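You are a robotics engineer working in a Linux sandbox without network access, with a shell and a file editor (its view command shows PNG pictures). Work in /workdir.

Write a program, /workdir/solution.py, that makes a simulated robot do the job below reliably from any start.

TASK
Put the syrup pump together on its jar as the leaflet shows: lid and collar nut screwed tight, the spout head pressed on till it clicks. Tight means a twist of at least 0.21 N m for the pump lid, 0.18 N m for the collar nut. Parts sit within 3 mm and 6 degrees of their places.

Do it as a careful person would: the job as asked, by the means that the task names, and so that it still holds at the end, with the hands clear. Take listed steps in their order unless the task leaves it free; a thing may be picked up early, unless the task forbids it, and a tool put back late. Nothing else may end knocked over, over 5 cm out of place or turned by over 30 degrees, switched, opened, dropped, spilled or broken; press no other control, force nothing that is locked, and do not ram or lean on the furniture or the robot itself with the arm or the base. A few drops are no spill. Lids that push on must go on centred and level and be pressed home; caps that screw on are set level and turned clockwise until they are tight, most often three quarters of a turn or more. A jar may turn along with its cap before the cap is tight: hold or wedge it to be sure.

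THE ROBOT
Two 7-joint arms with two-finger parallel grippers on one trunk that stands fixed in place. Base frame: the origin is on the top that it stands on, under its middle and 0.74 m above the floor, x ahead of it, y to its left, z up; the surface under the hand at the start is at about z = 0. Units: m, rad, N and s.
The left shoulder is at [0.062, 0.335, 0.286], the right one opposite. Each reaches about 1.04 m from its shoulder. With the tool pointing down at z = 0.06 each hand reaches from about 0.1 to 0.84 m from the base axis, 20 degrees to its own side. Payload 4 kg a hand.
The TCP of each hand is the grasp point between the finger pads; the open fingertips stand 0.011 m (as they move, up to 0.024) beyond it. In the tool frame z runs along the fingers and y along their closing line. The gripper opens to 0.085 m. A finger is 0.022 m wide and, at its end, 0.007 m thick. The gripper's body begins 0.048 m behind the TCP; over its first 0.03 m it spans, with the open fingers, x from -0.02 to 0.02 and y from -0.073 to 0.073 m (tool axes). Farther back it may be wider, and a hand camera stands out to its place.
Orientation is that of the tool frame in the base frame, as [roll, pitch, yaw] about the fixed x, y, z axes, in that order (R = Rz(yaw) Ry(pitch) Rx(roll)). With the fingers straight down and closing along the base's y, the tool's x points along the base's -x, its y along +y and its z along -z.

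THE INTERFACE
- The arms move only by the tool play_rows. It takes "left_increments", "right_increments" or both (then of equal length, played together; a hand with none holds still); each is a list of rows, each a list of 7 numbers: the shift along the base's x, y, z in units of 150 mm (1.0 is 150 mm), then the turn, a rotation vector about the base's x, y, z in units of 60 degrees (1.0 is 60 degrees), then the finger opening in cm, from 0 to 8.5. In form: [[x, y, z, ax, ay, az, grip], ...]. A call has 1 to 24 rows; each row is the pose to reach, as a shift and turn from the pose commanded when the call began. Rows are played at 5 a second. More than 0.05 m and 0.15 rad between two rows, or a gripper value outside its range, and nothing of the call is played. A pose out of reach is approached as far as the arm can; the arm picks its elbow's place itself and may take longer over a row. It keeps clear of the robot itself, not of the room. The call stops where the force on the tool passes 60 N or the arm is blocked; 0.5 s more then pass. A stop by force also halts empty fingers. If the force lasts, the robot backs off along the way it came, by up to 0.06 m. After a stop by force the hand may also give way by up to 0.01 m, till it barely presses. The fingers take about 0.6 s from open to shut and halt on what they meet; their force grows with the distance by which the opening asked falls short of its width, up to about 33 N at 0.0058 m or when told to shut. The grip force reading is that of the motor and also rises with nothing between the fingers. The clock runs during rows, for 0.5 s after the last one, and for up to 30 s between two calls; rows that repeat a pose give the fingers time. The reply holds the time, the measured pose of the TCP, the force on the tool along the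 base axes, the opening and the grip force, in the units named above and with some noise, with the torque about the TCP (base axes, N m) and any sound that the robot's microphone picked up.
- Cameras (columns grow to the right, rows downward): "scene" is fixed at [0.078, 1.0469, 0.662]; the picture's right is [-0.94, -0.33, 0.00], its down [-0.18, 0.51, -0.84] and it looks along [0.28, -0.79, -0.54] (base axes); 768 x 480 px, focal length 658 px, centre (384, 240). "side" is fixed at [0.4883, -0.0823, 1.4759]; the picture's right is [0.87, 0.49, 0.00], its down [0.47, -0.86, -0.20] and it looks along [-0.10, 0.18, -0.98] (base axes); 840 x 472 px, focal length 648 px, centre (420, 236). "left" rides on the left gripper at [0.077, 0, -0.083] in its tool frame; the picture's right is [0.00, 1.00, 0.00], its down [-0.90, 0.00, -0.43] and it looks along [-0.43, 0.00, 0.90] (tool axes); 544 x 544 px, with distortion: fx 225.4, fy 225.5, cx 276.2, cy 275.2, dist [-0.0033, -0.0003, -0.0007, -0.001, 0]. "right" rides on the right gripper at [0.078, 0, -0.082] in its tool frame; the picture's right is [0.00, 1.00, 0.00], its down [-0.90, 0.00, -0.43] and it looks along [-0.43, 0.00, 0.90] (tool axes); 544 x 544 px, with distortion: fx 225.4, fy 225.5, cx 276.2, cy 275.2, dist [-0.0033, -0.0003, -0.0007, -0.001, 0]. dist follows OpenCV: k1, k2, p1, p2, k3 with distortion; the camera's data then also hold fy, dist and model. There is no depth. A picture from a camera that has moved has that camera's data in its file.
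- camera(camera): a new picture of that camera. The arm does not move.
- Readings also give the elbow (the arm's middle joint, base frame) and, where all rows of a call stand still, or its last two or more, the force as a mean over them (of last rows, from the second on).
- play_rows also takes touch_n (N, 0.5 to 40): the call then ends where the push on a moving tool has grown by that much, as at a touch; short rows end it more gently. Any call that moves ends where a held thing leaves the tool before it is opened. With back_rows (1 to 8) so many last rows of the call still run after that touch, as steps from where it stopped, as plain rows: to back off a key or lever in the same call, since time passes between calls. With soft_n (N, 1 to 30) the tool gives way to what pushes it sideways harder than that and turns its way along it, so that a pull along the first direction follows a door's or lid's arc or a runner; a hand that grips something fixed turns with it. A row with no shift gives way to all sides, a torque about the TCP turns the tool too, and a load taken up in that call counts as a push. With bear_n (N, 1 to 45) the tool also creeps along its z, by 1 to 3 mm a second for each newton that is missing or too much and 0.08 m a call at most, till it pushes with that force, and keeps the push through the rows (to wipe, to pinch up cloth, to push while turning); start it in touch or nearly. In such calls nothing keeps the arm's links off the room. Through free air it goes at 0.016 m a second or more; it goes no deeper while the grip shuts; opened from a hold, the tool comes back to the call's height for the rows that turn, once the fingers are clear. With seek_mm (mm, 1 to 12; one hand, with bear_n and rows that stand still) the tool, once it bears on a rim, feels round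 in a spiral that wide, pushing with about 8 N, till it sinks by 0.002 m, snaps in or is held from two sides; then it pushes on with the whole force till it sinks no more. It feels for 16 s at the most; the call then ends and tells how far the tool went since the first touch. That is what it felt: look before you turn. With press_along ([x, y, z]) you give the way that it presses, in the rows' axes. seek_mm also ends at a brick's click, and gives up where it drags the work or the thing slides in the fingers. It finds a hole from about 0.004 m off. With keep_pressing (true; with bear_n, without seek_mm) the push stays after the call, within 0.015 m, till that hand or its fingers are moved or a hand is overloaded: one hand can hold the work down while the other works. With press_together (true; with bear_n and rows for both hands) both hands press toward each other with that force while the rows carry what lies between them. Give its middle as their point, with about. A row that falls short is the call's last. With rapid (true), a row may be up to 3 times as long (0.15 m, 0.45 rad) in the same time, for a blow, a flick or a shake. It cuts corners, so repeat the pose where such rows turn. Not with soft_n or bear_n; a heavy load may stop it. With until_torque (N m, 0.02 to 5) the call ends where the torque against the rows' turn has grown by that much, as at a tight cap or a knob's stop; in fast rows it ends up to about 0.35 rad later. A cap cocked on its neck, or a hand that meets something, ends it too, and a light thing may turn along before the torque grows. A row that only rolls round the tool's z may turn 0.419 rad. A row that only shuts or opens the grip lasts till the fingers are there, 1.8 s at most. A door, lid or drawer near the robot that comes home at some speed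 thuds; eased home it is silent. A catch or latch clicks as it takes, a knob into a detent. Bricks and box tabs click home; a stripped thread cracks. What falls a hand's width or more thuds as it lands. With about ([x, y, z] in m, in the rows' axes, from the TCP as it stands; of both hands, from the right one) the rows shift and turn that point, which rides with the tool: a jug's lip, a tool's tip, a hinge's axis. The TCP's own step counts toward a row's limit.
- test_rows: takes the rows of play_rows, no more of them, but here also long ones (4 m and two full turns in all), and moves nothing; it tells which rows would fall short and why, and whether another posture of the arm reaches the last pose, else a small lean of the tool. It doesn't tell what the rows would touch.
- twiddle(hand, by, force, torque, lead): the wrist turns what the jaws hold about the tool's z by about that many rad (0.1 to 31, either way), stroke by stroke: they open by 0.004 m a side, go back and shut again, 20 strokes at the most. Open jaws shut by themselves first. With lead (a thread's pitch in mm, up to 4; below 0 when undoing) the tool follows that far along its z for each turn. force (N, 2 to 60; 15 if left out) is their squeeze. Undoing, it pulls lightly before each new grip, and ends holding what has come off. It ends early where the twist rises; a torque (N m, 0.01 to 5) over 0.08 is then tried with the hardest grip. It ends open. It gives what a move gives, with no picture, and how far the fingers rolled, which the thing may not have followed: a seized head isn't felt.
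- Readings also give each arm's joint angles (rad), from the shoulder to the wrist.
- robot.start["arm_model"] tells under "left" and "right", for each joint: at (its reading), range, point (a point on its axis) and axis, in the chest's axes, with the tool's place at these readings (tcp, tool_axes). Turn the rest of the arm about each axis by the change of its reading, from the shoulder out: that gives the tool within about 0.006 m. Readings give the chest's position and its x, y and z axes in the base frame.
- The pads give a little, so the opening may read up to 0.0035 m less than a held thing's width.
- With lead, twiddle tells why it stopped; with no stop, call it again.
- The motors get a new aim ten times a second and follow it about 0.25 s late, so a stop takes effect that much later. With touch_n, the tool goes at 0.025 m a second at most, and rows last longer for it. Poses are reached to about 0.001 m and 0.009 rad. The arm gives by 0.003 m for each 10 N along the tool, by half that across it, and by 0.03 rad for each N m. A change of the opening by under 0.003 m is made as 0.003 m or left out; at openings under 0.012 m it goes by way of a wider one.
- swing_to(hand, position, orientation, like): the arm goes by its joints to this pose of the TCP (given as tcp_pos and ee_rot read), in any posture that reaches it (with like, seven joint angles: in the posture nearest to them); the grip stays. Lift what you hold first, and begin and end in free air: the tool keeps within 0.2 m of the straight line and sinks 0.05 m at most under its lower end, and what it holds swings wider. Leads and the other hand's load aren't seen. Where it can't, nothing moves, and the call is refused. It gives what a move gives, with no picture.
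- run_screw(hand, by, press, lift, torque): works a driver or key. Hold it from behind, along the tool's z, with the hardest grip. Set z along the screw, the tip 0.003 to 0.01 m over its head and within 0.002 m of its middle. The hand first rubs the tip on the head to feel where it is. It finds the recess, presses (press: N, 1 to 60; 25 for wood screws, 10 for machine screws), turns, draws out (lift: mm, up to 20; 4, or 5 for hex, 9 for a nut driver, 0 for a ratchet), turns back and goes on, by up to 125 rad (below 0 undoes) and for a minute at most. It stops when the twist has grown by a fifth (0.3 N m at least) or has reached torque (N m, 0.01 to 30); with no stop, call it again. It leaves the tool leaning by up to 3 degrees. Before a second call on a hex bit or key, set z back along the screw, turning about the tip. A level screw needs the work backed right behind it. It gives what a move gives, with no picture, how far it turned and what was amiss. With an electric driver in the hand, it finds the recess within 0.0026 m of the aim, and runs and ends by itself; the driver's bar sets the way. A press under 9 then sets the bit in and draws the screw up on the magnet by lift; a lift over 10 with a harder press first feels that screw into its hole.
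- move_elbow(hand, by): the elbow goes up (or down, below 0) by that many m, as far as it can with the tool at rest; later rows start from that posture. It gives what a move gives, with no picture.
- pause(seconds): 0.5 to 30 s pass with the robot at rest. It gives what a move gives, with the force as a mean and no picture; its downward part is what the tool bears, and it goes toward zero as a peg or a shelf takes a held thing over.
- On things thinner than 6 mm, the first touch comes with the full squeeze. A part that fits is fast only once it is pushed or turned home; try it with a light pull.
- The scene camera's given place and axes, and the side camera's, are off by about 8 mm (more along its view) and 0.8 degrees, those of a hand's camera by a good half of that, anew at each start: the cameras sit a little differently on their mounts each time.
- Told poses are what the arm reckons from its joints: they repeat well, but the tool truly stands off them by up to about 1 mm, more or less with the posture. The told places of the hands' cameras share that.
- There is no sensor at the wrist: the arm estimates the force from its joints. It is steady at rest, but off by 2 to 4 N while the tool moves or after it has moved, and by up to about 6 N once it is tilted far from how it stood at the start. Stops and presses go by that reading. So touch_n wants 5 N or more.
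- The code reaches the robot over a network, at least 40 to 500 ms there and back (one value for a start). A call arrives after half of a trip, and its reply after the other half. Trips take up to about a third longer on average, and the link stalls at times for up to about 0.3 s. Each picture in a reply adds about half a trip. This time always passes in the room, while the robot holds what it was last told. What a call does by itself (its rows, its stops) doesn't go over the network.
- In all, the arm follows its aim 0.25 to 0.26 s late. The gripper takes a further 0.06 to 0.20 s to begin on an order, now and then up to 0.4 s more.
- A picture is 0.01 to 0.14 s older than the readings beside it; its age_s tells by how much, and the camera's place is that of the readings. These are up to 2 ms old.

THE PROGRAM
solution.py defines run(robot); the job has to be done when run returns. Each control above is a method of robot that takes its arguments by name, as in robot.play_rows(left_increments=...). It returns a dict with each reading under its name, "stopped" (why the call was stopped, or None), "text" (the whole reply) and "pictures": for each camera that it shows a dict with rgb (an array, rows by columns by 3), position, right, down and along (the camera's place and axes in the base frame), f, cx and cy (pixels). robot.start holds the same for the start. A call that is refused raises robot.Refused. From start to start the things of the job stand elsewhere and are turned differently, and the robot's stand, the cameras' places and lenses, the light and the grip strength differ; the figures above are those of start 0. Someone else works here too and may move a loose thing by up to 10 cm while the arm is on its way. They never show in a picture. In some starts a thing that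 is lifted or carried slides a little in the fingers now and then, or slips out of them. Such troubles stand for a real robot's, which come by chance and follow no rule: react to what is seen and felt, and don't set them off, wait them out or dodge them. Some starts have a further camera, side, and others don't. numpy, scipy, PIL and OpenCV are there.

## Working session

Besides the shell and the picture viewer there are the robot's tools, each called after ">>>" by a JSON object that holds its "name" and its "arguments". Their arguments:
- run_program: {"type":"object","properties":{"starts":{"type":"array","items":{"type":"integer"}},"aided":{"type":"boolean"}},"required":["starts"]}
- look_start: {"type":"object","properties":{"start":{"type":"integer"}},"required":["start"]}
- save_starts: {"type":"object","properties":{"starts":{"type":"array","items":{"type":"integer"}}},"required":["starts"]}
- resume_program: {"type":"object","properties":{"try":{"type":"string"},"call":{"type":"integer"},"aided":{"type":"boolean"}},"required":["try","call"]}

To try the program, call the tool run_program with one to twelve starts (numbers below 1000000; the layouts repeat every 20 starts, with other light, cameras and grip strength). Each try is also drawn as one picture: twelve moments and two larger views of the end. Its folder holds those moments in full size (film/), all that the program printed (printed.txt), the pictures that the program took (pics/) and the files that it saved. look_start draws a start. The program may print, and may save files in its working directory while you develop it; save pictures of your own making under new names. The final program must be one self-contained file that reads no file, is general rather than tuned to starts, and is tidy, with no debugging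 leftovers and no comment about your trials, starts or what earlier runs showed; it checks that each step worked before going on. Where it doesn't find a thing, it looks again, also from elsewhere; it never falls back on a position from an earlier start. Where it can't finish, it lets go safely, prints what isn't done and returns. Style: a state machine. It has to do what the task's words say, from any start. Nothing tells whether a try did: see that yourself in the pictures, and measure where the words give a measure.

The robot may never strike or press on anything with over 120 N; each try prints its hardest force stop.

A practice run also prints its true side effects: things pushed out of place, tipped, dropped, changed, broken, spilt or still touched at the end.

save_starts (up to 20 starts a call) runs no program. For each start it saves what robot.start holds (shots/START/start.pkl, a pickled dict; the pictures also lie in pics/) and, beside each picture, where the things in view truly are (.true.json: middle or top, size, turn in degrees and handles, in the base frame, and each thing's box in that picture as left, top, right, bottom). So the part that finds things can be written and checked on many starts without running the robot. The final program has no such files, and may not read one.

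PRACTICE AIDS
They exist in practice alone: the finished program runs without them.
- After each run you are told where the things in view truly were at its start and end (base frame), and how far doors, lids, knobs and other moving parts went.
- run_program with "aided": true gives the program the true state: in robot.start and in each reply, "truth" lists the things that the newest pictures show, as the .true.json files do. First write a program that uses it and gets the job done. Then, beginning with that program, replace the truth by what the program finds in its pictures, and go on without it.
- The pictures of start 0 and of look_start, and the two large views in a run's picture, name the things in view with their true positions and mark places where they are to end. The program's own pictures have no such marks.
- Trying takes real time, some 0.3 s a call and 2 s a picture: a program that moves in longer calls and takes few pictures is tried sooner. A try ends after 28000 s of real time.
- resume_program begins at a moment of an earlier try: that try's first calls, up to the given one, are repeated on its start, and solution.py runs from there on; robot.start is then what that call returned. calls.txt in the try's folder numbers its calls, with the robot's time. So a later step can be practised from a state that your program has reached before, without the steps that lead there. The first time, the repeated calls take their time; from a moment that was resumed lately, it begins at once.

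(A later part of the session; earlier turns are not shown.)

```bash
cd /workdir && cat src/30_arm.py src/40_planner.py
```

```text
# ----------------------------------------------------------------------------
# The arms: kinematics, body and the calls that move them
# ----------------------------------------------------------------------------

FULL_OPENING = 0.085
ROW_STEP, ROW_TURN, ROWS_PER_CALL = 0.046, 0.14, 24
JOINT_STEP, JOINT_MARGIN = 0.15, 0.06
GIVE = 0.0003  # metres that the arm yields for each newton along the tool
NO_LOAD = np.zeros((0, 4))


def tip_depth(opening):
    """How far the fingertips stand beyond the TCP; the fingers swing on an arc."""
    return np.sqrt(0.0571 ** 2 - (opening / 2 - 0.0051) ** 2) - 0.0327


def hand_spheres(opening):
    """Rows of x, y, z and radius, in the tool frame, that cover the gripper and its cameras; the large ones first."""
    tip, half = tip_depth(opening), opening / 2
    central = [(0, 0, -0.100, 0.042), (0, 0, -0.140, 0.046), (0.085, 0, -0.093, 0.028), (0.055, 0, -0.112, 0.022),
               (0, 0, -0.062, 0.014)]
    paired = [(0.060, 0.026, -0.168, 0.028), (0, 0.054, -0.085, 0.021), (0, half + 0.022, tip - 0.060, 0.018),
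              (0, half + 0.0075, tip - 0.014, 0.0075), (0, 0.020, -0.073, 0.025), (0, half + 0.0075, tip - 0.028, 0.0075),
              *[(x, half + 0.013, tip - 0.048, 0.012) for x in (-0.005, 0.005)],
              *[(x, half + 0.0035, tip - back, 0.0035) for x in (-0.0075, 0.0075) for back in (0.0035, 0.013, 0.023, 0.034)],
              (0, half + 0.0035, tip - 0.0035, 0.0035)]
    return np.array(central + [(x, side * y, z, radius) for x, y, z, radius in paired for side in (1, -1)])


class Arm:
    """One arm: its model, its last readings and the pose that it was last told."""

    # Spheres along the links: from joint, to joint, share of the way, radius.
    LINKS = np.array([(1, 3, 0.4, 0.055), (1, 3, 0.6, 0.055), (1, 3, 0.8, 0.06), (1, 3, 1.0, 0.07),
                      (3, 5, 0.25, 0.055), (3, 5, 0.5, 0.05), (3, 5, 0.75, 0.05), (3, 5, 1.0, 0.06),
                      (5, 6, 0.4, 0.052), (5, 6, 0.75, 0.048)])
    HAND = np.array([(0, 0.03, -0.015, 0.036), (0, -0.03, -0.015, 0.036), (0, 0.04, -0.07, 0.045), (0, -0.04, -0.07, 0.045),
                     (0, 0, -0.13, 0.05), (0.08, 0, -0.095, 0.034), (0.055, 0, -0.168, 0.05)])

    def __init__(self, name, start):
        model = start["arm_model"][name]
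        chest = pose_of(start["chest position"], np.transpose(start["chest axes"]))
        self.name = name
        self.rest = np.array(model["at"])
        self.low, self.high = np.transpose(model["range"])
        self.points = transform(chest, model["point"])
        self.axes = unit(np.array(model["axis"]) @ chest[:3, :3].T)
        self.cross = np.cross(self.axes[:, None], -np.eye(3))
        self.tool = chest @ pose_of(model["tcp"], Rotation.from_matrix(np.transpose(model["tool_axes"])).as_matrix())
        self.base = self.points[0] * (1, 1, 0)
        self.read(start)
        self.aim, self.aim_readings, self.order = self.pose, 1, FULL_OPENING
        self.load = NO_LOAD

    def read(self, reply):
        axes = Rotation.from_euler("xyz", reply[self.name + "_ee_rot"]).as_matrix()
        self.pose = pose_of(reply[self.name + "_tcp_pos"], axes)
        self.joints = np.array(reply[self.name + "_joint angles"])
        self.opening = reply[self.name + "_gripper_width"]
        self.force = np.array(reply.get(self.name + "_mean force", reply[self.name + "_ft_force"]))
        self.torque = np.array(reply[self.name + "_ft_torque"])

    def forward(self, joints):
        """For rows of joint angles: the tool poses, and each joint's point and axis."""
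        count = len(joints)
        rotation, origin = np.tile(np.eye(3), (count, 1, 1)), np.zeros((count, 3))
        points, axes = np.empty((count, 7, 3)), np.empty((count, 7, 3))
        for i, cross in enumerate(self.cross):
            points[:, i], axes[:, i] = rotation @ self.points[i] + origin, rotation @ self.axes[i]
            angle = (joints[:, i] - self.rest[i])[:, None, None]
            rotation = rotation @ (np.eye(3) + np.sin(angle) * cross + (1 - np.cos(angle)) * (cross @ cross))
            origin = points[:, i] - rotation @ self.points[i]
        poses = np.tile(np.eye(4), (count, 1, 1))
        poses[:, :3, :3], poses[:, :3, 3] = rotation @ self.tool[:3, :3], rotation @ self.tool[:3, 3] + origin
        return poses, points, axes

    def solve(self, joints, goals, rounds=8):
        """Go to the goals by the least joint motion, as the arm does; gives joints and whether they got there."""
        for _ in range(rounds):
            poses, points, axes = self.forward(joints)
            error = np.hstack(gap(poses, goals))
            jacobian = np.concatenate([np.cross(axes, poses[:, None, :3, 3] - points), axes], axis=2)
            normal = np.swapaxes(jacobian, 1, 2) @ jacobian + 2e-5 * np.eye(6)
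            step = (jacobian @ np.linalg.solve(normal, error[..., None]))[..., 0]
            joints = joints + step / np.maximum(1, np.abs(step).max(axis=1, keepdims=True) / 0.3)
        return joints, (np.abs(error).max(axis=1) < 0.003) & (self.slack(joints) > JOINT_MARGIN)

    def slack(self, joints):
        """How far each posture is from a joint's end or from a stretched elbow."""
        return np.minimum(np.minimum(joints - self.low, self.high - joints).min(axis=-1), joints[..., 3] - 0.2)

    def postures(self, goals, swivels=(0.0,)):
        """Elbow-up postures for each goal, by swivel and wrist flip: (goals, kinds, 7), and which are good."""
        straight, points, axes = (item[0] for item in self.forward(np.zeros((1, 7))))
        sense = np.sign(axes[:, 2])
        upper, fore, hand = np.diff([points[1, 2], points[3, 2], points[5, 2], straight[2, 3]])
        shape = (len(goals), 2 * len(swivels))
        goals = np.repeat(goals, shape[1], axis=0)
        swivel = np.tile(np.repeat(swivels, 2), shape[0])
        flip = np.tile([1, -1], len(goals) // 2)

        wrist = goals[:, :3, 3] - hand * goals[:, :3, 2] - self.base - UP * points[1, 2]
        bend = np.arccos(np.clip((length(wrist) ** 2 - upper ** 2 - fore ** 2) / (2 * upper * fore), -0.9, 0.99))
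        radius = length(wrist[:, :2])
        aside = np.arcsin(np.clip(fore * np.sin(bend) * np.sin(swivel) / radius, -0.95, 0.95))
        joints = np.zeros((len(goals), 7))
        joints[:, 0] = sense[0] * wrap(np.arctan2(wrist[:, 1], wrist[:, 0]) - aside)
        joints[:, 1] = (np.arctan2(radius * np.cos(aside), wrist[:, 2])
                        - np.arctan2(fore * np.sin(bend) * np.cos(swivel), upper + fore * np.cos(bend)))
        joints[:, 2], joints[:, 3] = sense[2] * swivel, bend

        poses, _, axes = self.forward(joints)
        basis = np.stack([np.cross(axes[:, 5], poses[:, :3, 2]), axes[:, 5], poses[:, :3, 2]], axis=2)
        rest = np.swapaxes(basis, 1, 2) @ goals[:, :3, :3] @ np.swapaxes(poses[:, :3, :3], 1, 2) @ basis
        joints[:, 4] = sense[4] * np.arctan2(flip * rest[:, 1, 2], flip * rest[:, 0, 2])
        joints[:, 5] = flip * np.arccos(np.clip(rest[:, 2, 2], -1, 1))
        joints[:, 6] = sense[6] * np.arctan2(flip * rest[:, 2, 1], -flip * rest[:, 2, 0])
        joints, good = self.solve(joints, goals)
        return joints.reshape(*shape, 7), good.reshape(shape)

    def link_spheres(self, points):
        first, second = self.LINKS[:, 0].astype(int), self.LINKS[:, 1].astype(int)
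        return points[:, first] + self.LINKS[:, 2:3] * (points[:, second] - points[:, first]), self.LINKS[:, 3]

    def outline(self, joints):
        """Centres, for each posture, and radii of a few spheres that cover the whole arm; the last seven are the hand."""
        poses, points, _ = self.forward(joints)
        centres, radii = self.link_spheres(points)
        shoulder = np.stack([points[:, 1], 0.8 * points[:, 1] + 0.2 * points[:, 3]], axis=1)
        return (np.concatenate([shoulder, centres, transform_all(poses, self.HAND[:, :3])], axis=1),
                np.r_[0.072, 0.058, radii, self.HAND[:, 3]])


class Rig:
    """The robot's controls, in terms of poses."""

    def __init__(self, robot):
        self.robot = robot
        self.arms = [Arm(name, robot.start) for name in ("left", "right")]

    def other(self, arm):
        return self.arms[arm is self.arms[0]]

    def call(self, control, **arguments):
        try:
            reply = getattr(self.robot, control)(**arguments)
        except self.robot.Refused as refusal:
            raise Setback(f"{control} was refused: {refusal}") from refusal
        if "left_tcp_pos" in reply:
            for arm in self.arms:
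                arm.read(reply)
        return reply

    def special(self, control, arm, **arguments):
        """Use a control that steers the hand by itself."""
        reply = self.call(control, hand=arm.name, **arguments)
        arm.aim, arm.aim_readings = arm.pose, 0
        return reply

    def play(self, arm, path, **options):
        """Play rows of poses; tells whether all were played, and gives the last reply."""
        for first in range(0, len(path), ROWS_PER_CALL):
            chunk = np.asarray(path[first:first + ROWS_PER_CALL])
            offset, rotation = gap(arm.aim, chunk)
            rows = np.column_stack([offset / 0.15, rotation / (60 * DEGREE), np.full(len(chunk), 100 * arm.order)])
            reply = self.call("play_rows", **{arm.name + "_increments": rows.tolist()}, **options)
            whole = not reply["stopped"] and not any(words in reply["text"] for words in ("out of reach", "would meet"))
            self.track_aim(arm, chunk[-1], whole, options)
            if not whole:
                break
        return whole, reply

    @staticmethod
    def track_aim(arm, told, whole, options):
        """Rows count from the commanded pose: follow it, and learn it better from the readings after free moves."""
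        offset, rotation = gap(arm.aim, told)
        if not whole and "touch_n" in options:
            share = gap(arm.aim, arm.pose)[0] @ offset / (offset @ offset + 1e-12)
            arm.aim, arm.aim_readings = moved(arm.aim, share * offset, share * rotation), 0
        elif not whole:
            arm.aim, arm.aim_readings = arm.pose, 0
        elif "bear_n" in options:
            arm.aim, arm.aim_readings = moved(told, UP * (arm.pose[2, 3] - told[2, 3] - GIVE * options["bear_n"])), 0
        elif (length(offset) > 0.004 or length(rotation) > 0.1) and length(arm.force) < 7:
            arm.aim_readings += 1
            arm.aim = moved(told, *np.divide(gap(told, arm.pose), arm.aim_readings))
        else:
            arm.aim = told

    def glide(self, arm, *goals, step=ROW_STEP, **options):
        """Move in straight lines through the goals."""
        path = []
        for start, goal in zip([arm.aim, *goals], goals):
            offset, rotation = gap(start, goal)
            path.extend(between(start, goal, 1 + int(max(length(offset) / step, length(rotation) / ROW_TURN))))
        return self.play(arm, path, **options)

    @staticmethod
    def insist(outcome):
        """Raise a setback unless the move went all the way."""
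        whole, reply = outcome
        if not whole:
            raise Setback("a move ended early: " + (reply["stopped"] or "out of reach"))

    def stay(self, arm, rows=1, **options):
        return self.play(arm, [arm.aim] * rows, **options)[1]

    def set_fingers(self, arm, opening):
        arm.order = float(np.clip(opening, 0, FULL_OPENING))
        self.stay(arm, 2)

    def picture(self, arm):
        self.stay(arm)
        return self.call("camera", camera=arm.name)["pictures"][arm.name]


# ----------------------------------------------------------------------------
# Planning: postures and ways that keep clear of everything known
# ----------------------------------------------------------------------------

SWIVELS = (0.0, 0.6, -0.6, 1.1, -1.1)
TRAVEL_MARGIN = 0.025
EXITS = np.vstack([np.outer((0, 0.05, 0.1, 0.16, 0.22, 0.3, 0.4), UP),
                   *[0.11 * heading(np.arange(6) * np.pi / 3) + UP * rise for rise in (0.02, 0.14, 0.28)]])


class NoWay(Setback):
    """No clear way was found; nothing has moved."""


def as_rows(start, path, postures):
    """Thin a finely sampled path out to rows as long as the robot allows, and as slow as keeps the elbow where foreseen."""
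    offset, rotation = gap(np.concatenate([start[None], path[:-1]]), path)
    swiftest = np.abs(np.diff(postures, axis=0)).max(axis=1)
    effort = np.cumsum(np.max([length(offset) / ROW_STEP, length(rotation) / ROW_TURN, swiftest / JOINT_STEP], axis=0))
    count = int(effort[-1]) + 1
    rows = []
    for mark in np.arange(1, count + 1) * effort[-1] / count:
        i = min(np.searchsorted(effort, mark), len(path) - 1)
        before, spent = (path[i - 1], effort[i - 1]) if i else (start, 0.0)
        share = (mark - spent) / max(effort[i] - spent, 1e-9)
        rows.append(moved(before, share * offset[i], share * rotation[i]))
    return rows


def spaces_between(centres, radii, others, other_radii):
    """For a stack of sets of spheres: how far each sphere is from the nearest of the other spheres."""
    return (length(centres[:, :, None] - others[:, None]) - radii[:, None] - other_radii).min(axis=2)


class Planner:
    """Chooses postures and ways, and has the rig follow them."""

    def __init__(self, rig, world):
        self.rig, self.world = rig, world

    def hand_room(self, poses, opening, load=NO_LOAD, **among):
        """For each tool pose the distance of each sphere of hand and load from the things in the room."""
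        spheres = np.vstack([hand_spheres(opening), load])
        return self.world.distance(transform_all(poses, spheres[:, :3]), **among) - spheres[:, 3]

    def hand_clearance(self, poses, opening, load=NO_LOAD, **among):
        return self.hand_room(poses, opening, load, **among).min(axis=1)

    def arm_clearance(self, arm, joints, alone=False):
        """Least distance of the links from the room, and of links and hand from the robot, for each posture.

        With alone, the other arm is taken to be away but for its shoulder.
        """
        centres, radii = arm.outline(joints)
        other = self.rig.other(arm)
        others, other_radii = other.outline(other.joints[None])
        count = 1 if alone else len(other_radii)
        return np.hstack([self.world.distance(centres[:, 2:-7]) - radii[2:-7],
                          spaces_between(centres[:, 9:], radii[9:], centres[:, :4], radii[:4]),
                          spaces_between(centres[:, 2:], radii[2:], others[:, :count], other_radii[:count])]).min(axis=1)

    def strain(self, arm, joints, alone=False):
        """How awkward each posture is; infinite where it would touch something."""
        room = self.arm_clearance(arm, joints, alone)
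        elbow = arm.forward(joints)[1][:, 3, 2]
        cost = (2 * np.maximum(0, 0.45 - arm.slack(joints)) + 15 * np.maximum(0, 0.06 - room)
                + 3 * np.maximum(0, 0.35 - np.abs(joints[:, 5])) + 0.3 * (joints[:, 5] < 0)
                + 2 * np.maximum(0, 0.55 - elbow) + 0.1 * np.abs(joints[:, 2]))
        return np.where(room > (0.022 if alone else 0.012), cost, np.inf)

    def ease(self, arm, *stations):
        """For stacks of poses passed in turn: the strain of the best posture for each, with the other arm away."""
        joints, good = arm.postures(stations[0], SWIVELS[:3])
        kinds = good.shape[1]
        cost = np.full(good.size, np.inf)
        index = np.flatnonzero(good)
        joints, worst = joints.reshape(-1, 7)[index], np.zeros(len(index))
        for station in stations if len(index) else ():
            joints, good = arm.solve(joints, station[index // kinds], 5)
            worst = np.maximum(worst, np.where(good, self.strain(arm, joints, alone=True), np.inf))
        cost[index] = worst
        trespass = np.maximum(0, 0.42 - length((stations[-1][:, :3, 3] - self.rig.other(arm).base)[:, :2]))
        return cost.reshape(-1, kinds).min(axis=1) + 8 * trespass

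    def follow(self, arm, joints, paths):
        """Predict the postures along equally long paths: (paths, poses, 7), and which paths can be followed."""
        track, good = [], np.ones(len(paths), bool)
        for i in range(paths.shape[1]):
            before = joints
            joints, reached = arm.solve(joints, paths[:, i], 3)
            good &= reached | (arm.slack(joints) > arm.slack(before) - 0.002) & (i < 8)
            good &= np.abs(joints - before).max(axis=1) < 0.6
            track.append(joints)
        return np.stack(track, axis=1), good

    def clear_test(self, arm, goal):
        """A test for paths to the goal: hand and load keep their margin, or near the ends what room they have there."""
        opening, ends = max(arm.opening, arm.order), np.array([arm.aim, goal])
        at_ends = np.minimum(self.hand_room(ends, opening, arm.load), 0.01) - 0.002

        def clear(paths):
            poses = paths.reshape(-1, 4, 4)
            away = np.maximum(0, length(poses[:, None, :3, 3] - ends[:, :3, 3]) - 0.04)
            needed = np.minimum(TRAVEL_MARGIN, (at_ends + 0.15 * away[..., None]).min(axis=1))
            return (self.hand_room(poses, opening, arm.load) >= needed).reshape(len(paths), -1).all(axis=1)
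        return clear

    @staticmethod
    def exits(arm, pose, postures, clear):
        """Clear straight lines from a pose into free air: their poses, the postures at their ends, and their cost."""
        lines = np.array([between(pose, shift(*offset) @ pose, 5) for offset in EXITS])
        for line_, offset in zip(lines[clear(lines)], EXITS[clear(lines)]):
            joints, good = arm.solve(postures, np.tile(line_[-1], (len(postures), 1, 1)))
            if good.any() or not offset.any():
                yield line_, joints[good] if good.any() else joints, length(offset) + 3 * length(offset[:2])

    def ways(self, arm, goal, headroom):
        """Clear ways out, across and in to the goal: 40 poses and 30 postures across for each.

        Short ones that keep the headroom over the pump come first, since someone may have moved it.
        """
        ends, good = arm.postures(goal[None], SWIVELS)
        direct, reached = arm.solve(arm.joints[None], goal[None], 15)
        ends = np.vstack([ends[good], direct[reached]])
        if not len(ends):
            return
        clear = self.clear_test(arm, goal)
        floor = 0 if headroom is None else self.world.pump().height + headroom
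        spheres = np.vstack([hand_spheres(arm.opening), arm.load])
        outs, ins = list(self.exits(arm, arm.aim, arm.joints[None], clear)), list(self.exits(arm, goal, ends, clear))

        def cost(pair):
            lowest = [(transform(line_[-1], spheres[:, :3])[:, 2] - spheres[:, 3]).min() for line_, _, _ in pair]
            return sum(item[2] for item in pair) + 5 * np.maximum(0, floor - np.array(lowest)).sum()

        for (out, begin, _), (in_, over, _) in sorted(((a, b) for a in outs for b in ins), key=cost):
            across = begin + np.linspace(0, 1, 31)[1:, None] * (over - begin)[:, None]
            poses = arm.forward(across.reshape(-1, 7))[0].reshape(-1, 30, 4, 4)
            poses[:, -1] = in_[-1]
            good = clear(poses[:, 2::5])
            if good.any():
                good[good] = clear(poses[good])
            if good.any():
                yield np.array([[*out, *middle, *in_[-2::-1], goal] for middle in poses[good]]), across[good]

    def best_way(self, arm, goal, then, swinging, bearable=np.inf):
        """The poses of a way that the arm can follow and go on from, and its postures; or None."""
        onward = [pose for start, end in zip([goal, *then], then) for pose in between(start, end, 3)]
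        allowed = min(0.012, self.arm_clearance(arm, arm.joints[None])[0] - 0.002)
        headroom = 0.08 if swinging else 0.015 if length(gap(arm.aim, goal)[0][:2]) > 0.1 else None
        for paths, across in islice(self.ways(arm, goal, headroom), 16):
            paths = np.array([[*path, *onward] for path in paths])
            if swinging:
                track, good = self.follow(arm, across[:, -1], paths[:, 35:])
                track = np.concatenate([across, track], axis=1)
            else:
                track, good = self.follow(arm, np.tile(arm.joints, (len(paths), 1)), paths)
            strain = self.strain(arm, track[:, -1])
            good &= strain < bearable
            for i in np.argsort(strain + 0.1 * np.abs(np.diff(track, axis=1)).max(axis=2).sum(axis=1)):
                if good[i] and self.arm_clearance(arm, track[i]).min() > allowed:
                    return paths[i, :40], across[i] if swinging else np.vstack([arm.joints, track[i, :40]])
        return None

    def raise_elbow(self, arm):
        """Least-motion moves let the elbow drift sideways; bring it back up where that is clear, and tell if so."""
        joints, good = arm.postures(arm.pose[None])
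        best = min(joints[good], key=lambda item: np.abs(item - arm.joints)[4:].max(), default=arm.joints)
        rise = np.diff(arm.forward(np.array([arm.joints, best]))[1][:, 3, 2])[0]
        on_the_way = arm.joints + np.linspace(0.2, 1, 5)[:, None] * (best - arm.joints)
        if rise < 0.03 or np.abs(best - arm.joints).max() > 1.8 or self.arm_clearance(arm, on_the_way).min() < 0.03:
            return False
        self.rig.special("move_elbow", arm, by=float(rise - 0.004))
        return True

    def travel(self, arm, goal, then=()):
        """Take the hand to the goal through free air, in a posture that can go on to further poses."""
        postures, good = arm.postures(np.array([goal, *then][-1:]), SWIVELS)
        bearable = 1.0 + self.strain(arm, postures[good]).min(initial=np.inf)
        way = self.best_way(arm, goal, then, False, bearable)
        if way is None and self.raise_elbow(arm):
            way = self.best_way(arm, goal, then, False, bearable)
        swing = None if way else self.best_way(arm, goal, then, True, bearable)
        if swing:
            self.swing(arm, *swing)
            return
        way = way or self.best_way(arm, goal, then, False)
        if way is None:
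            raise NoWay(f"no clear way for the {arm.name} hand")
        self.rig.insist(self.rig.play(arm, as_rows(arm.aim, *way)))

    def swing(self, arm, path, postures):
        """Follow a way, and change the arm's posture while going across."""
        self.rig.insist(self.rig.glide(arm, path[4]))
        reply = self.rig.special("swing_to", arm, position=path[34, :3, 3].tolist(), like=postures[-1].tolist(),
                                 orientation=Rotation.from_matrix(path[34, :3, :3]).as_euler("xyz").tolist())
        self.rig.insist((not reply["stopped"], reply))
        self.rig.insist(self.rig.glide(arm, path[-1]))

    def park(self, arm, busy_at=()):
        """Hold the hand high by its own shoulder, out of the way of the other hand going to these poses."""
        places = np.array([pose_of(arm.base + heading(angle) * radius + UP * 0.45) @ turn(z=angle + np.pi) @ POINT_DOWN
                           for radius in (0.25, 0.34) for angle in np.arange(-8, 9) * np.pi / 12])
        joints, good = (item[:, 0] for item in arm.postures(places))
        way = length(places[:, :3, 3] - arm.aim[:3, 3])
        cost = np.where(good, self.strain(arm, joints, alone=True), np.inf) + 0.5 * way + 0.3 * (way > 0.01)
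        cost[self.hand_clearance(places, FULL_OPENING) < TRAVEL_MARGIN] = np.inf
        busy = self.rig.other(arm)
        postures = [busy.joints]
        if len(busy_at):
            reaching, good = busy.postures(np.array(busy_at))
            postures += [*reaching[good], (reaching[good][:1].sum(axis=0) + busy.joints) / (1 + good.any())]
        centres, radii = busy.outline(np.array(postures))
        spaces = spaces_between(*arm.outline(joints), centres.reshape(1, -1, 3), np.tile(radii, len(postures)))
        cost += 5 * np.maximum(0, 0.16 - spaces).sum(axis=1)
        self.try_in_turn([(arm, places[i]) for i in np.argsort(cost)[:4] if np.isfinite(cost[i])])

    def visit(self, arms, poses, costs=0.0, tidy=True):
        """Take one of the hands to one of the poses, whichever is easiest; gives that arm."""
        costs = np.where(self.hand_clearance(poses, FULL_OPENING) > 0.02, costs, np.inf)
        options = []
        for arm in arms:
            offset, rotation = gap(np.tile(arm.aim, (len(poses), 1, 1)), poses)
            total = costs + self.ease(arm, poses) + 2 * length(offset) + 0.2 * length(rotation)
            options += [(total[i], arm, poses[i]) for i in np.flatnonzero(np.isfinite(total))]
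        return self.try_in_turn([option[1:] for option in sorted(options, key=lambda option: option[0])[:4]], tidy)

    def try_in_turn(self, options, tidy=False, then=()):
        """Travel to the first (arm, pose) to which there is a way; tidy parks the other arm first."""
        for arm, pose in options:
            try:
                if tidy:
                    self.park(self.rig.other(arm), [pose])
                if length(np.array(gap(arm.aim, pose))).max() > 0.02 or len(then):
                    self.travel(arm, pose, then)
                return arm
            except NoWay:
                continue
        raise NoWay("none of the wanted poses can be reached")
```

```bash
cd /workdir && cat src/60_finding.py src/65_eyes.py
```

```text
# ----------------------------------------------------------------------------
# Finding things: where their colour shows in all views, which pose explains the edges there
# ----------------------------------------------------------------------------

CELL = 0.003
TOP_SIZE = np.array([1.25, 0.88])
LEVEL = np.eye(3)[:2]
LIKELY, SURE = 0.6, 0.88


def top_grid(corners, cell):
    """Points on the top between two corners."""
    x, y = np.meshgrid(*[np.arange(low, high, cell) for low, high in np.transpose(corners)], indexing="ij")
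    return np.stack([x, y, np.zeros_like(x)], axis=-1)


def wood_shade(views):
    """The usual shade of the top in these views."""
    spots = top_grid([(0.03, -0.36), (0.63, 0.42)], 0.018).reshape(-1, 3)
    samples = np.vstack([look_up(view.shades(), view.project(spots[view.sees(spots)])) for view in views])
    return np.median(samples[samples[:, 0] < np.percentile(samples[:, 0], 30) + 0.12], axis=0)


def top_corners(views):
    """Two opposite corners of the top: where a rectangle of its size, either way round, covers the most wood."""
    grid = top_grid([(-0.4, -1.1), (1.4, 1.1)], 0.005)
    spots = grid.reshape(-1, 3)
    seen = np.array([view.sees(spots) / length(spots - view.eye) ** 2 for view in views])
    wood = np.array([look_up(view.tint("wood"), view.project(spots)) for view in views])
    vote = (seen * (wood - 0.4)).sum(axis=0).reshape(grid.shape[:2])
    options = []
    for size in (TOP_SIZE, TOP_SIZE[::-1]):
        cover = ndimage.uniform_filter(vote, np.rint(size / 0.005).astype(int), mode="constant")
        middle = grid[np.unravel_index(np.argmax(cover), cover.shape)][:2]
        options.append((cover.max(), np.array([middle - size / 2, middle + size / 2])))
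    return max(options, key=score_of)[1]


def likeness(thing, pose, views, screens=(), step=0.0, count=0):
    """How well edges and colour bear the thing out (about 1 where it is), and its pose, at the best shift on a level grid."""
    offsets = (np.array(list(np.ndindex(2 * count + 1, 2 * count + 1))) - count) * step @ LEVEL
    centre, total, weight = transform(pose, thing.centre), np.zeros(len(offsets)), 10
    for view in views:
        points, pixels, normals = view.edges(thing.shapes, pose, screens)
        skin = transform(pose, thing.skin)
        skin = view.project(skin[view.sees(skin, screens)])
        if len(points) < 6:
            continue
        moves = (view.project(centre + offsets) - view.project(centre))[:, None]
        blur = 2.0 ** np.clip(np.rint(np.log2(0.4 * step * view.focal[0] / length(centre - view.eye) + 0.5)), -0.5, 3)
        twice = np.column_stack([normals[:, 0] ** 2 - normals[:, 1] ** 2, 2 * normals[:, 0] * normals[:, 1]])
        sparse = slice(None, None, 1 + len(points) // 150)
        score = np.sum(look_up(view.grain(blur), pixels[sparse] + moves) * twice[sparse], axis=2).mean(axis=1)
        if len(skin):
            rim = cv2.convexHull(view.project(transform(pose, thing.body)).astype(np.float32))[:, 0]
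            rim = np.vstack([rim + share * (np.roll(rim, 1, axis=0) - rim) for share in (0, 0.33, 0.67)])
            halo = rim + 0.1 * (rim - rim.mean(axis=0)) + 2 * unit(rim - rim.mean(axis=0))
            tint = view.tint(thing.colour)
            score = (score + look_up(tint, skin + moves).mean(axis=1) - 0.7 * look_up(tint, halo + moves).mean(axis=1)) / 2
        total += len(points) * score
        weight += len(points)
    return total.max() / weight / thing.clarity, pose_of(offsets[np.argmax(total)]) @ pose


def likely_spots(thing, views, world):
    """The places, best first, where a patch of the thing's colour and size shows from all sides."""
    grid = top_grid(world.top + [[0.015], [-0.015]], CELL)
    if RACK in world.poses and thing not in (JAR, LEAFLET):
        grid[(np.abs(transform(inverse(world.poses[RACK]), grid))[..., :2] < (0.11, 0.035)).all(axis=2), 2] = 0.008
    covers = [(other, pose) for other, pose in world.others(thing) if other is not RACK]
    if LID in world.stacked and thing is not JAR:
        grid[length(grid[..., :2] - world.poses[LID][:2, 3]) < LID.size, 2] = world.poses[LID][2, 3] + 0.0133
    level = grid + UP * {JAR.name: 0.11, LEAFLET.name: 0.06}.get(thing.name, min(thing.height / 2, 0.014))
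    shown, seen = np.zeros(grid.shape[:2]), np.zeros(grid.shape[:2])
    for view in views:
        pixels = view.project(level).astype(np.float32)
        open_ = view.block(view.free.copy(), [transform(pose, hull) for other, pose in covers for hull in other.hulls])
        weight = np.where(grid[..., 2] > 0.05, look_up(view.free, pixels), look_up(open_, pixels)) / length(level - view.eye) ** 2
        shown += weight * cv2.remap(view.tint(thing.colour), pixels, None, cv2.INTER_LINEAR)
        seen += weight
    share = shown / (seen + 2)
    near, wide = (ndimage.uniform_filter(share, 1 + 2 * int(factor * thing.size / CELL), mode="nearest") for factor in (0.7, 2.2))
    merit = near - 0.8 * wide
    if LEAFLET in world.poses and thing is not LEAFLET:
        merit[(np.abs(transform(inverse(world.poses[LEAFLET]), grid))[..., :2] < (0.21, 0.096)).all(axis=2)] = 0
    while merit.max() > 0.04:
        peak = np.unravel_index(np.argmax(merit), merit.shape)
        labels = ndimage.label((merit > 0.5 * merit[peak]) & (length(grid - grid[peak]) < 5 * thing.size))[0]
        patch = labels == labels[peak]
        yield np.r_[grid[patch].mean(axis=0)[:2], grid[peak][2]]
        merit[ndimage.distance_transform_edt(~patch) * CELL < 0.7 * thing.size] = 0


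def nearest(views, point, screens):
    """The views that show the point, the nearest first."""
    return sorted((view for view in views if view.sees(point[None], screens)[0]), key=lambda view: length(view.eye - point))


def settle(thing, pose, views, screens, sway):
    """Fit a resting thing that may be off by about sway; a flat foot stays flat. Gives likeness and pose."""
    flat = abs(pose[2, 2]) > 0.999
    ways = freedom([*sway * LEVEL, UP * (0.0003 if flat else 0.003)], [*LEVEL * (0.0003 if flat else 0.08), UP * 0.15])
    reach = int(np.clip(sway / 0.004, 3, 10))
    return likeness(thing, fit(thing.shapes, pose, views, ways, None, screens, (reach, reach, 3, 2, 2))[0], views, screens)


def examine(thing, spot, views, screens):
    """The likeness and pose of the thing near a spot, whichever way it lies."""
    views = nearest(views, spot + UP * min(thing.height / 2, 0.1), screens)
    step, trials = max(0.0015, thing.size / 5), []
    for rest in thing.rests:
        spread = np.sqrt(np.mean(length(transform(rest, thing.cloud - thing.centre)[:, :2]) ** 2))
        count = 1 if thing.round and abs(rest[2, 2]) > 0.999 else int(np.clip(np.pi * spread / step, 8, 40))
        sweep = [likeness(thing, thing.resting(turn(z=2 * np.pi * i / count) @ rest, spot), views[:3], (), step, 6)
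                 for i in range(count)]
        trials += sorted(sweep, key=score_of, reverse=True)[:3]
    trials.sort(key=score_of, reverse=True)
    return max((settle(thing, pose, views[:5], screens, 3 * step) for score, pose in trials[:5] if score > 0.7 * trials[0][0]),
               key=score_of, default=(0, None))


def windings(thing):
    """The turns about its own axis in which to try a thing; which way the spring's coils begin is not kept."""
    return np.arange(4 if thing is SPRING else 1) * np.pi / 2


def refind(thing, pose, views, screens, span=0.008):
    """The likeness and pose of a thing that should be within about span of the given pose."""
    centre = transform(pose, thing.centre)
    views = sorted(views, key=lambda view: length(view.eye - centre) + (not view.sees(centre[None])[0]))[:5]
    guesses = [pose] + [likeness(thing, pose @ turn(z=angle), views, screens, span / 8, 8)[1] for angle in windings(thing)]
    score, found = max((settle(thing, guess, views, screens, span / 2) for guess in guesses), key=score_of)
    return score, found @ turn(z=yaw_of(inverse(found) @ pose) if thing is SPRING else 0)


def score_of(find):
    return find[0]


def fit_held(part, view, inside):
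    """Where the part sits in the tool's frame: as expected, unless the view shows that it slid or tipped."""
    x, y, z = view.tool[:3, :3].T
    expected, pivot = view.tool @ inside, transform(view.tool, (0, 0, 0.012))

    def attempt(drop, tip, looseness):
        ways = freedom([0.0007 * x, 0.0003 * y, 0.0007 * z, 0.003 * looseness * UP],
                       [0.003 * x, 0.04 * looseness * y, 0.003 * z, 0.03 * expected[:3, 2]])
        guess = pose_of(pivot - UP * drop) @ turn(*tip * y) @ pose_of(-pivot) @ expected
        pose, match = fit(part.shapes, guess, [view], ways, pivot, (), (5, 4, 3, 2, 2))
        return match - 0.025 * np.count_nonzero([drop, tip, looseness == 1]), pose

    slid = [attempt(drop, tip, 1) for drop in (0, 0.003, 0.006, 0.009, 0.013, -0.003) for tip in (0, 0.12, -0.12)]
    return inverse(view.tool) @ max([attempt(0, 0, 0.15), *slid], key=score_of)[1]


def bore_contrast(view, jar):
    """How much lighter the middle of the barrel's floor is than its rim, seen straight down the bore.

    The floor is dark; the ball lights up its middle, and the spring then its rim too.
    """
    offsets = 0.0007 * (np.array(list(np.ndindex(5, 5))) - 2) @ LEVEL
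    rings = [transform(jar, offsets[:, None] + circle(*ring, 24)[0]) for ring in ((0.0053, 0.091), (0.0092, 0.088))]
    middle, rim = np.median(look_up(view.shades()[..., 2], view.project(np.array(rings))), axis=2)
    return (middle - rim)[np.argmin(rim)]


def label_bearing(views, jar):
    """The direction that the jar's dark label faces, or None as long as no end of it has been seen well."""
    out, votes = heading(np.arange(360) * DEGREE), np.zeros(360)
    for view in views:
        facing, light = np.sum(unit((view.eye - jar[:3, 3] - out * JAR.size)[:, :2]) * out[:, :2], axis=1), []
        for height in (0.027, 0.040, 0.079, 0.092):
            points = jar[:3, 3] + out * JAR.size + UP * height
            pixels = view.project(points)[None].astype(np.float32)
            seen = view.sees(points, [(LID, jar @ shift(z=LID.seat))]) & (facing > 0.3)
            light.append(np.where(seen, cv2.remap(view.shades()[..., 2], pixels, None, cv2.INTER_LINEAR)[0], np.nan))
        darker = np.fmax(*np.clip([light[0] - light[1], light[3] - light[2]], 0, 0.7))
        votes += np.nan_to_num(darker / 0.35 - 1) * facing
    cover = ndimage.uniform_filter1d(votes, 103, mode="wrap") * 103
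    best = np.argmax(cover)
    distinct = cover[best] - max(cover[best - 8], cover[(best + 8) % 360])
    return best * DEGREE if cover[best] > 8 and distinct > 3 else None


class Eyes:
    """Takes views with the hand cameras and keeps the world up to date with them."""

    def __init__(self, rig, world):
        self.rig, self.world = rig, world
        self.first = rig.robot.start["pictures"]
        self.told = {arm: inverse(arm.pose) @ camera_pose(self.first[arm.name]) for arm in rig.arms}
        self.mounts, self.woods = {}, {}
        self.misses = []

    def shoot(self, arm):
        """A picture, with the tool's pose and the bodies that cover the robot in it."""
        picture = self.rig.picture(arm)
        tool = camera_pose(picture) @ inverse(self.told[arm])
        covers = [transform(tool, hull) for hull in gripper_hulls(arm.opening)]
        covers += [post.hull() for post in self.world.posts]
        for each in self.rig.arms:
            centres, radii = each.outline(each.joints[None])
            spheres = list(zip(centres[0], radii))
            covers += [centre + 0.85 * radius * SPHERE for centre, radius in spheres[:9 if each is arm else None]]
        return picture, tool, covers

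    def develop(self, arm, shots):
        """Views from shots; the first ones of a camera also show where it sits and how it renders the wood."""
        if arm not in self.mounts:
            self.mounts[arm] = find_mount([self.first[arm.name]] + [shot[0] for shot in shots], self.told[arm])[0]
        views = []
        for picture, tool, covers in shots:
            view = View(picture, tool @ self.mounts[arm])
            view.block(view.free, covers)
            views.append(view)
        if arm not in self.woods:
            self.woods[arm] = wood_shade(views)
        for view, (_, tool, _) in zip(views, shots):
            view.wood, view.tool = self.woods[arm], tool
        return views

    def look(self, arm):
        return self.develop(arm, [self.shoot(arm)])[0]

    def rank_sights(self, arm, tools, thing, held=()):
        """The tool poses, those first from which the camera would see most of the thing."""
        view = View(self.first[arm.name], self.mounts[arm])
        view.block(view.free, gripper_hulls(arm.order or arm.opening))
        model, pose = self.model(thing), self.world.poses[thing]

        def sight(tool):
            screens = [(other, inverse(tool) @ place) for other, place in self.world.others(thing)]
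            points = view.edges(model.shapes, inverse(tool) @ pose, [*screens, *held])[0]
            return len(points) * length(transform(inverse(tool) @ pose, model.centre) - view.eye) ** 0.5
        return sorted(tools, key=sight, reverse=True)

    def model(self, thing):
        return self.world.pump() if thing is JAR else thing

    def refind(self, thing, views):
        return refind(self.model(thing), self.world.poses[thing], views, self.world.others(thing))

    def is_there(self, thing, pose, views):
        """Whether the thing shows at that pose in the latest view that has much of it in sight."""
        model, screens = self.model(thing), self.world.others(thing)
        counts = [len(view.edges(model.shapes, pose, screens)[0]) for view in views]
        latest = [view for view, count in zip(views, counts) if count >= 0.4 * max(counts)][-1:]
        if thing is JAR:
            return fit(model.shapes, pose, latest, freedom(0.0003 * np.eye(3)), None, screens, (2,))[1] > 0.24
        return likeness(model, pose, latest, screens)[0] > 0.8 * LIKELY

    def find_on_pump(self, part, height, views):
        """The likeness of a part on the pump and its pose in the jar's frame: at the expected height, or higher."""
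        jar, screens = self.world.poses[JAR], self.world.others(part)
        ways = freedom([*0.0007 * LEVEL, 0.002 * UP], [*0.03 * LEVEL, 0.06 * UP])
        finds = []
        for rise in (0, 0.004, 0.008, 0.013, 0.02, 0.03, 0.045, 0.06):
            pose, match = fit(part.shapes, jar @ shift(z=height + rise), views, ways, None, screens, (4, 4, 3, 2, 2))
            skin = transform(pose, part.skin)
            tints = np.concatenate([[0], *[look_up(view.tint(part.colour), view.project(skin[view.sees(skin, screens)]))
                                           for view in views]])
            vivid = 0.7 * (tints.mean() - 0.45) if part.colour in ("blue", "yellow", "red") else 0
            finds.append((1.6 * match + vivid - 0.15 * (rise > 0), inverse(jar) @ pose))
        return max(finds, key=score_of)

    def discount(self, thing, find):
        """A find counts for less each time that a closer look did not bear it out."""
        score, pose = find
        missed = sum(other is thing and length(place[:3, 3] - pose[:3, 3]) < 0.015 for other, place in self.misses) if score else 0
        return score - 0.12 * missed, pose

    def finds(self, thing, views):
        """The likeness and pose of the thing wherever it may be, the likeliest places first."""
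        world, screens = self.world, self.world.others(thing)
        if thing in world.poses:
            yield self.refind(thing, views)
        if thing is PLUNGER and RACK in world.poses:
            score, pose = refind(thing, world.poses[RACK] @ RACK_SOCKET, views, screens, 0.002)
            yield 1.3 * score, pose
        if JAR in world.poses and world.stacked.keys() | {thing} == set(STEPS[:len(world.stacked) + 1]) and thing not in IN_BORE:
            score, place = self.find_on_pump(thing, thing.landing, nearest(views, world.poses[JAR][:3, 3] + UP * thing.landing, ())[:5])
            yield score, world.poses[JAR] @ place
        for spot in islice(likely_spots(thing, views, world), 5):
            score, pose = examine(self.model(thing), spot, views, screens)
            if score and np.array_equal(np.sign(transform(pose, thing.centre)[:2] - world.top), [[1, 1], [-1, -1]]):
                yield score, pose

    def update(self, views, keep=False):
        """Search for what is not known; unless told to keep it, see that the rest is still in its place."""
        world = self.world
        if world.top is None:
            world.top = top_corners(views)
        for thing in THINGS:
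            if thing in world.stacked or keep and thing in world.poses:
                continue
            score, pose = 0, None
            for find in self.finds(thing, views):
                score, pose = max((score, pose), self.discount(thing, find), key=score_of)
                if score > SURE:
                    break
            if score > LIKELY:
                world.put(thing, pose)
            elif thing not in (RACK, LEAFLET):
                world.take(thing)
        if LEAFLET in world.poses:
            world.place_wall()
```

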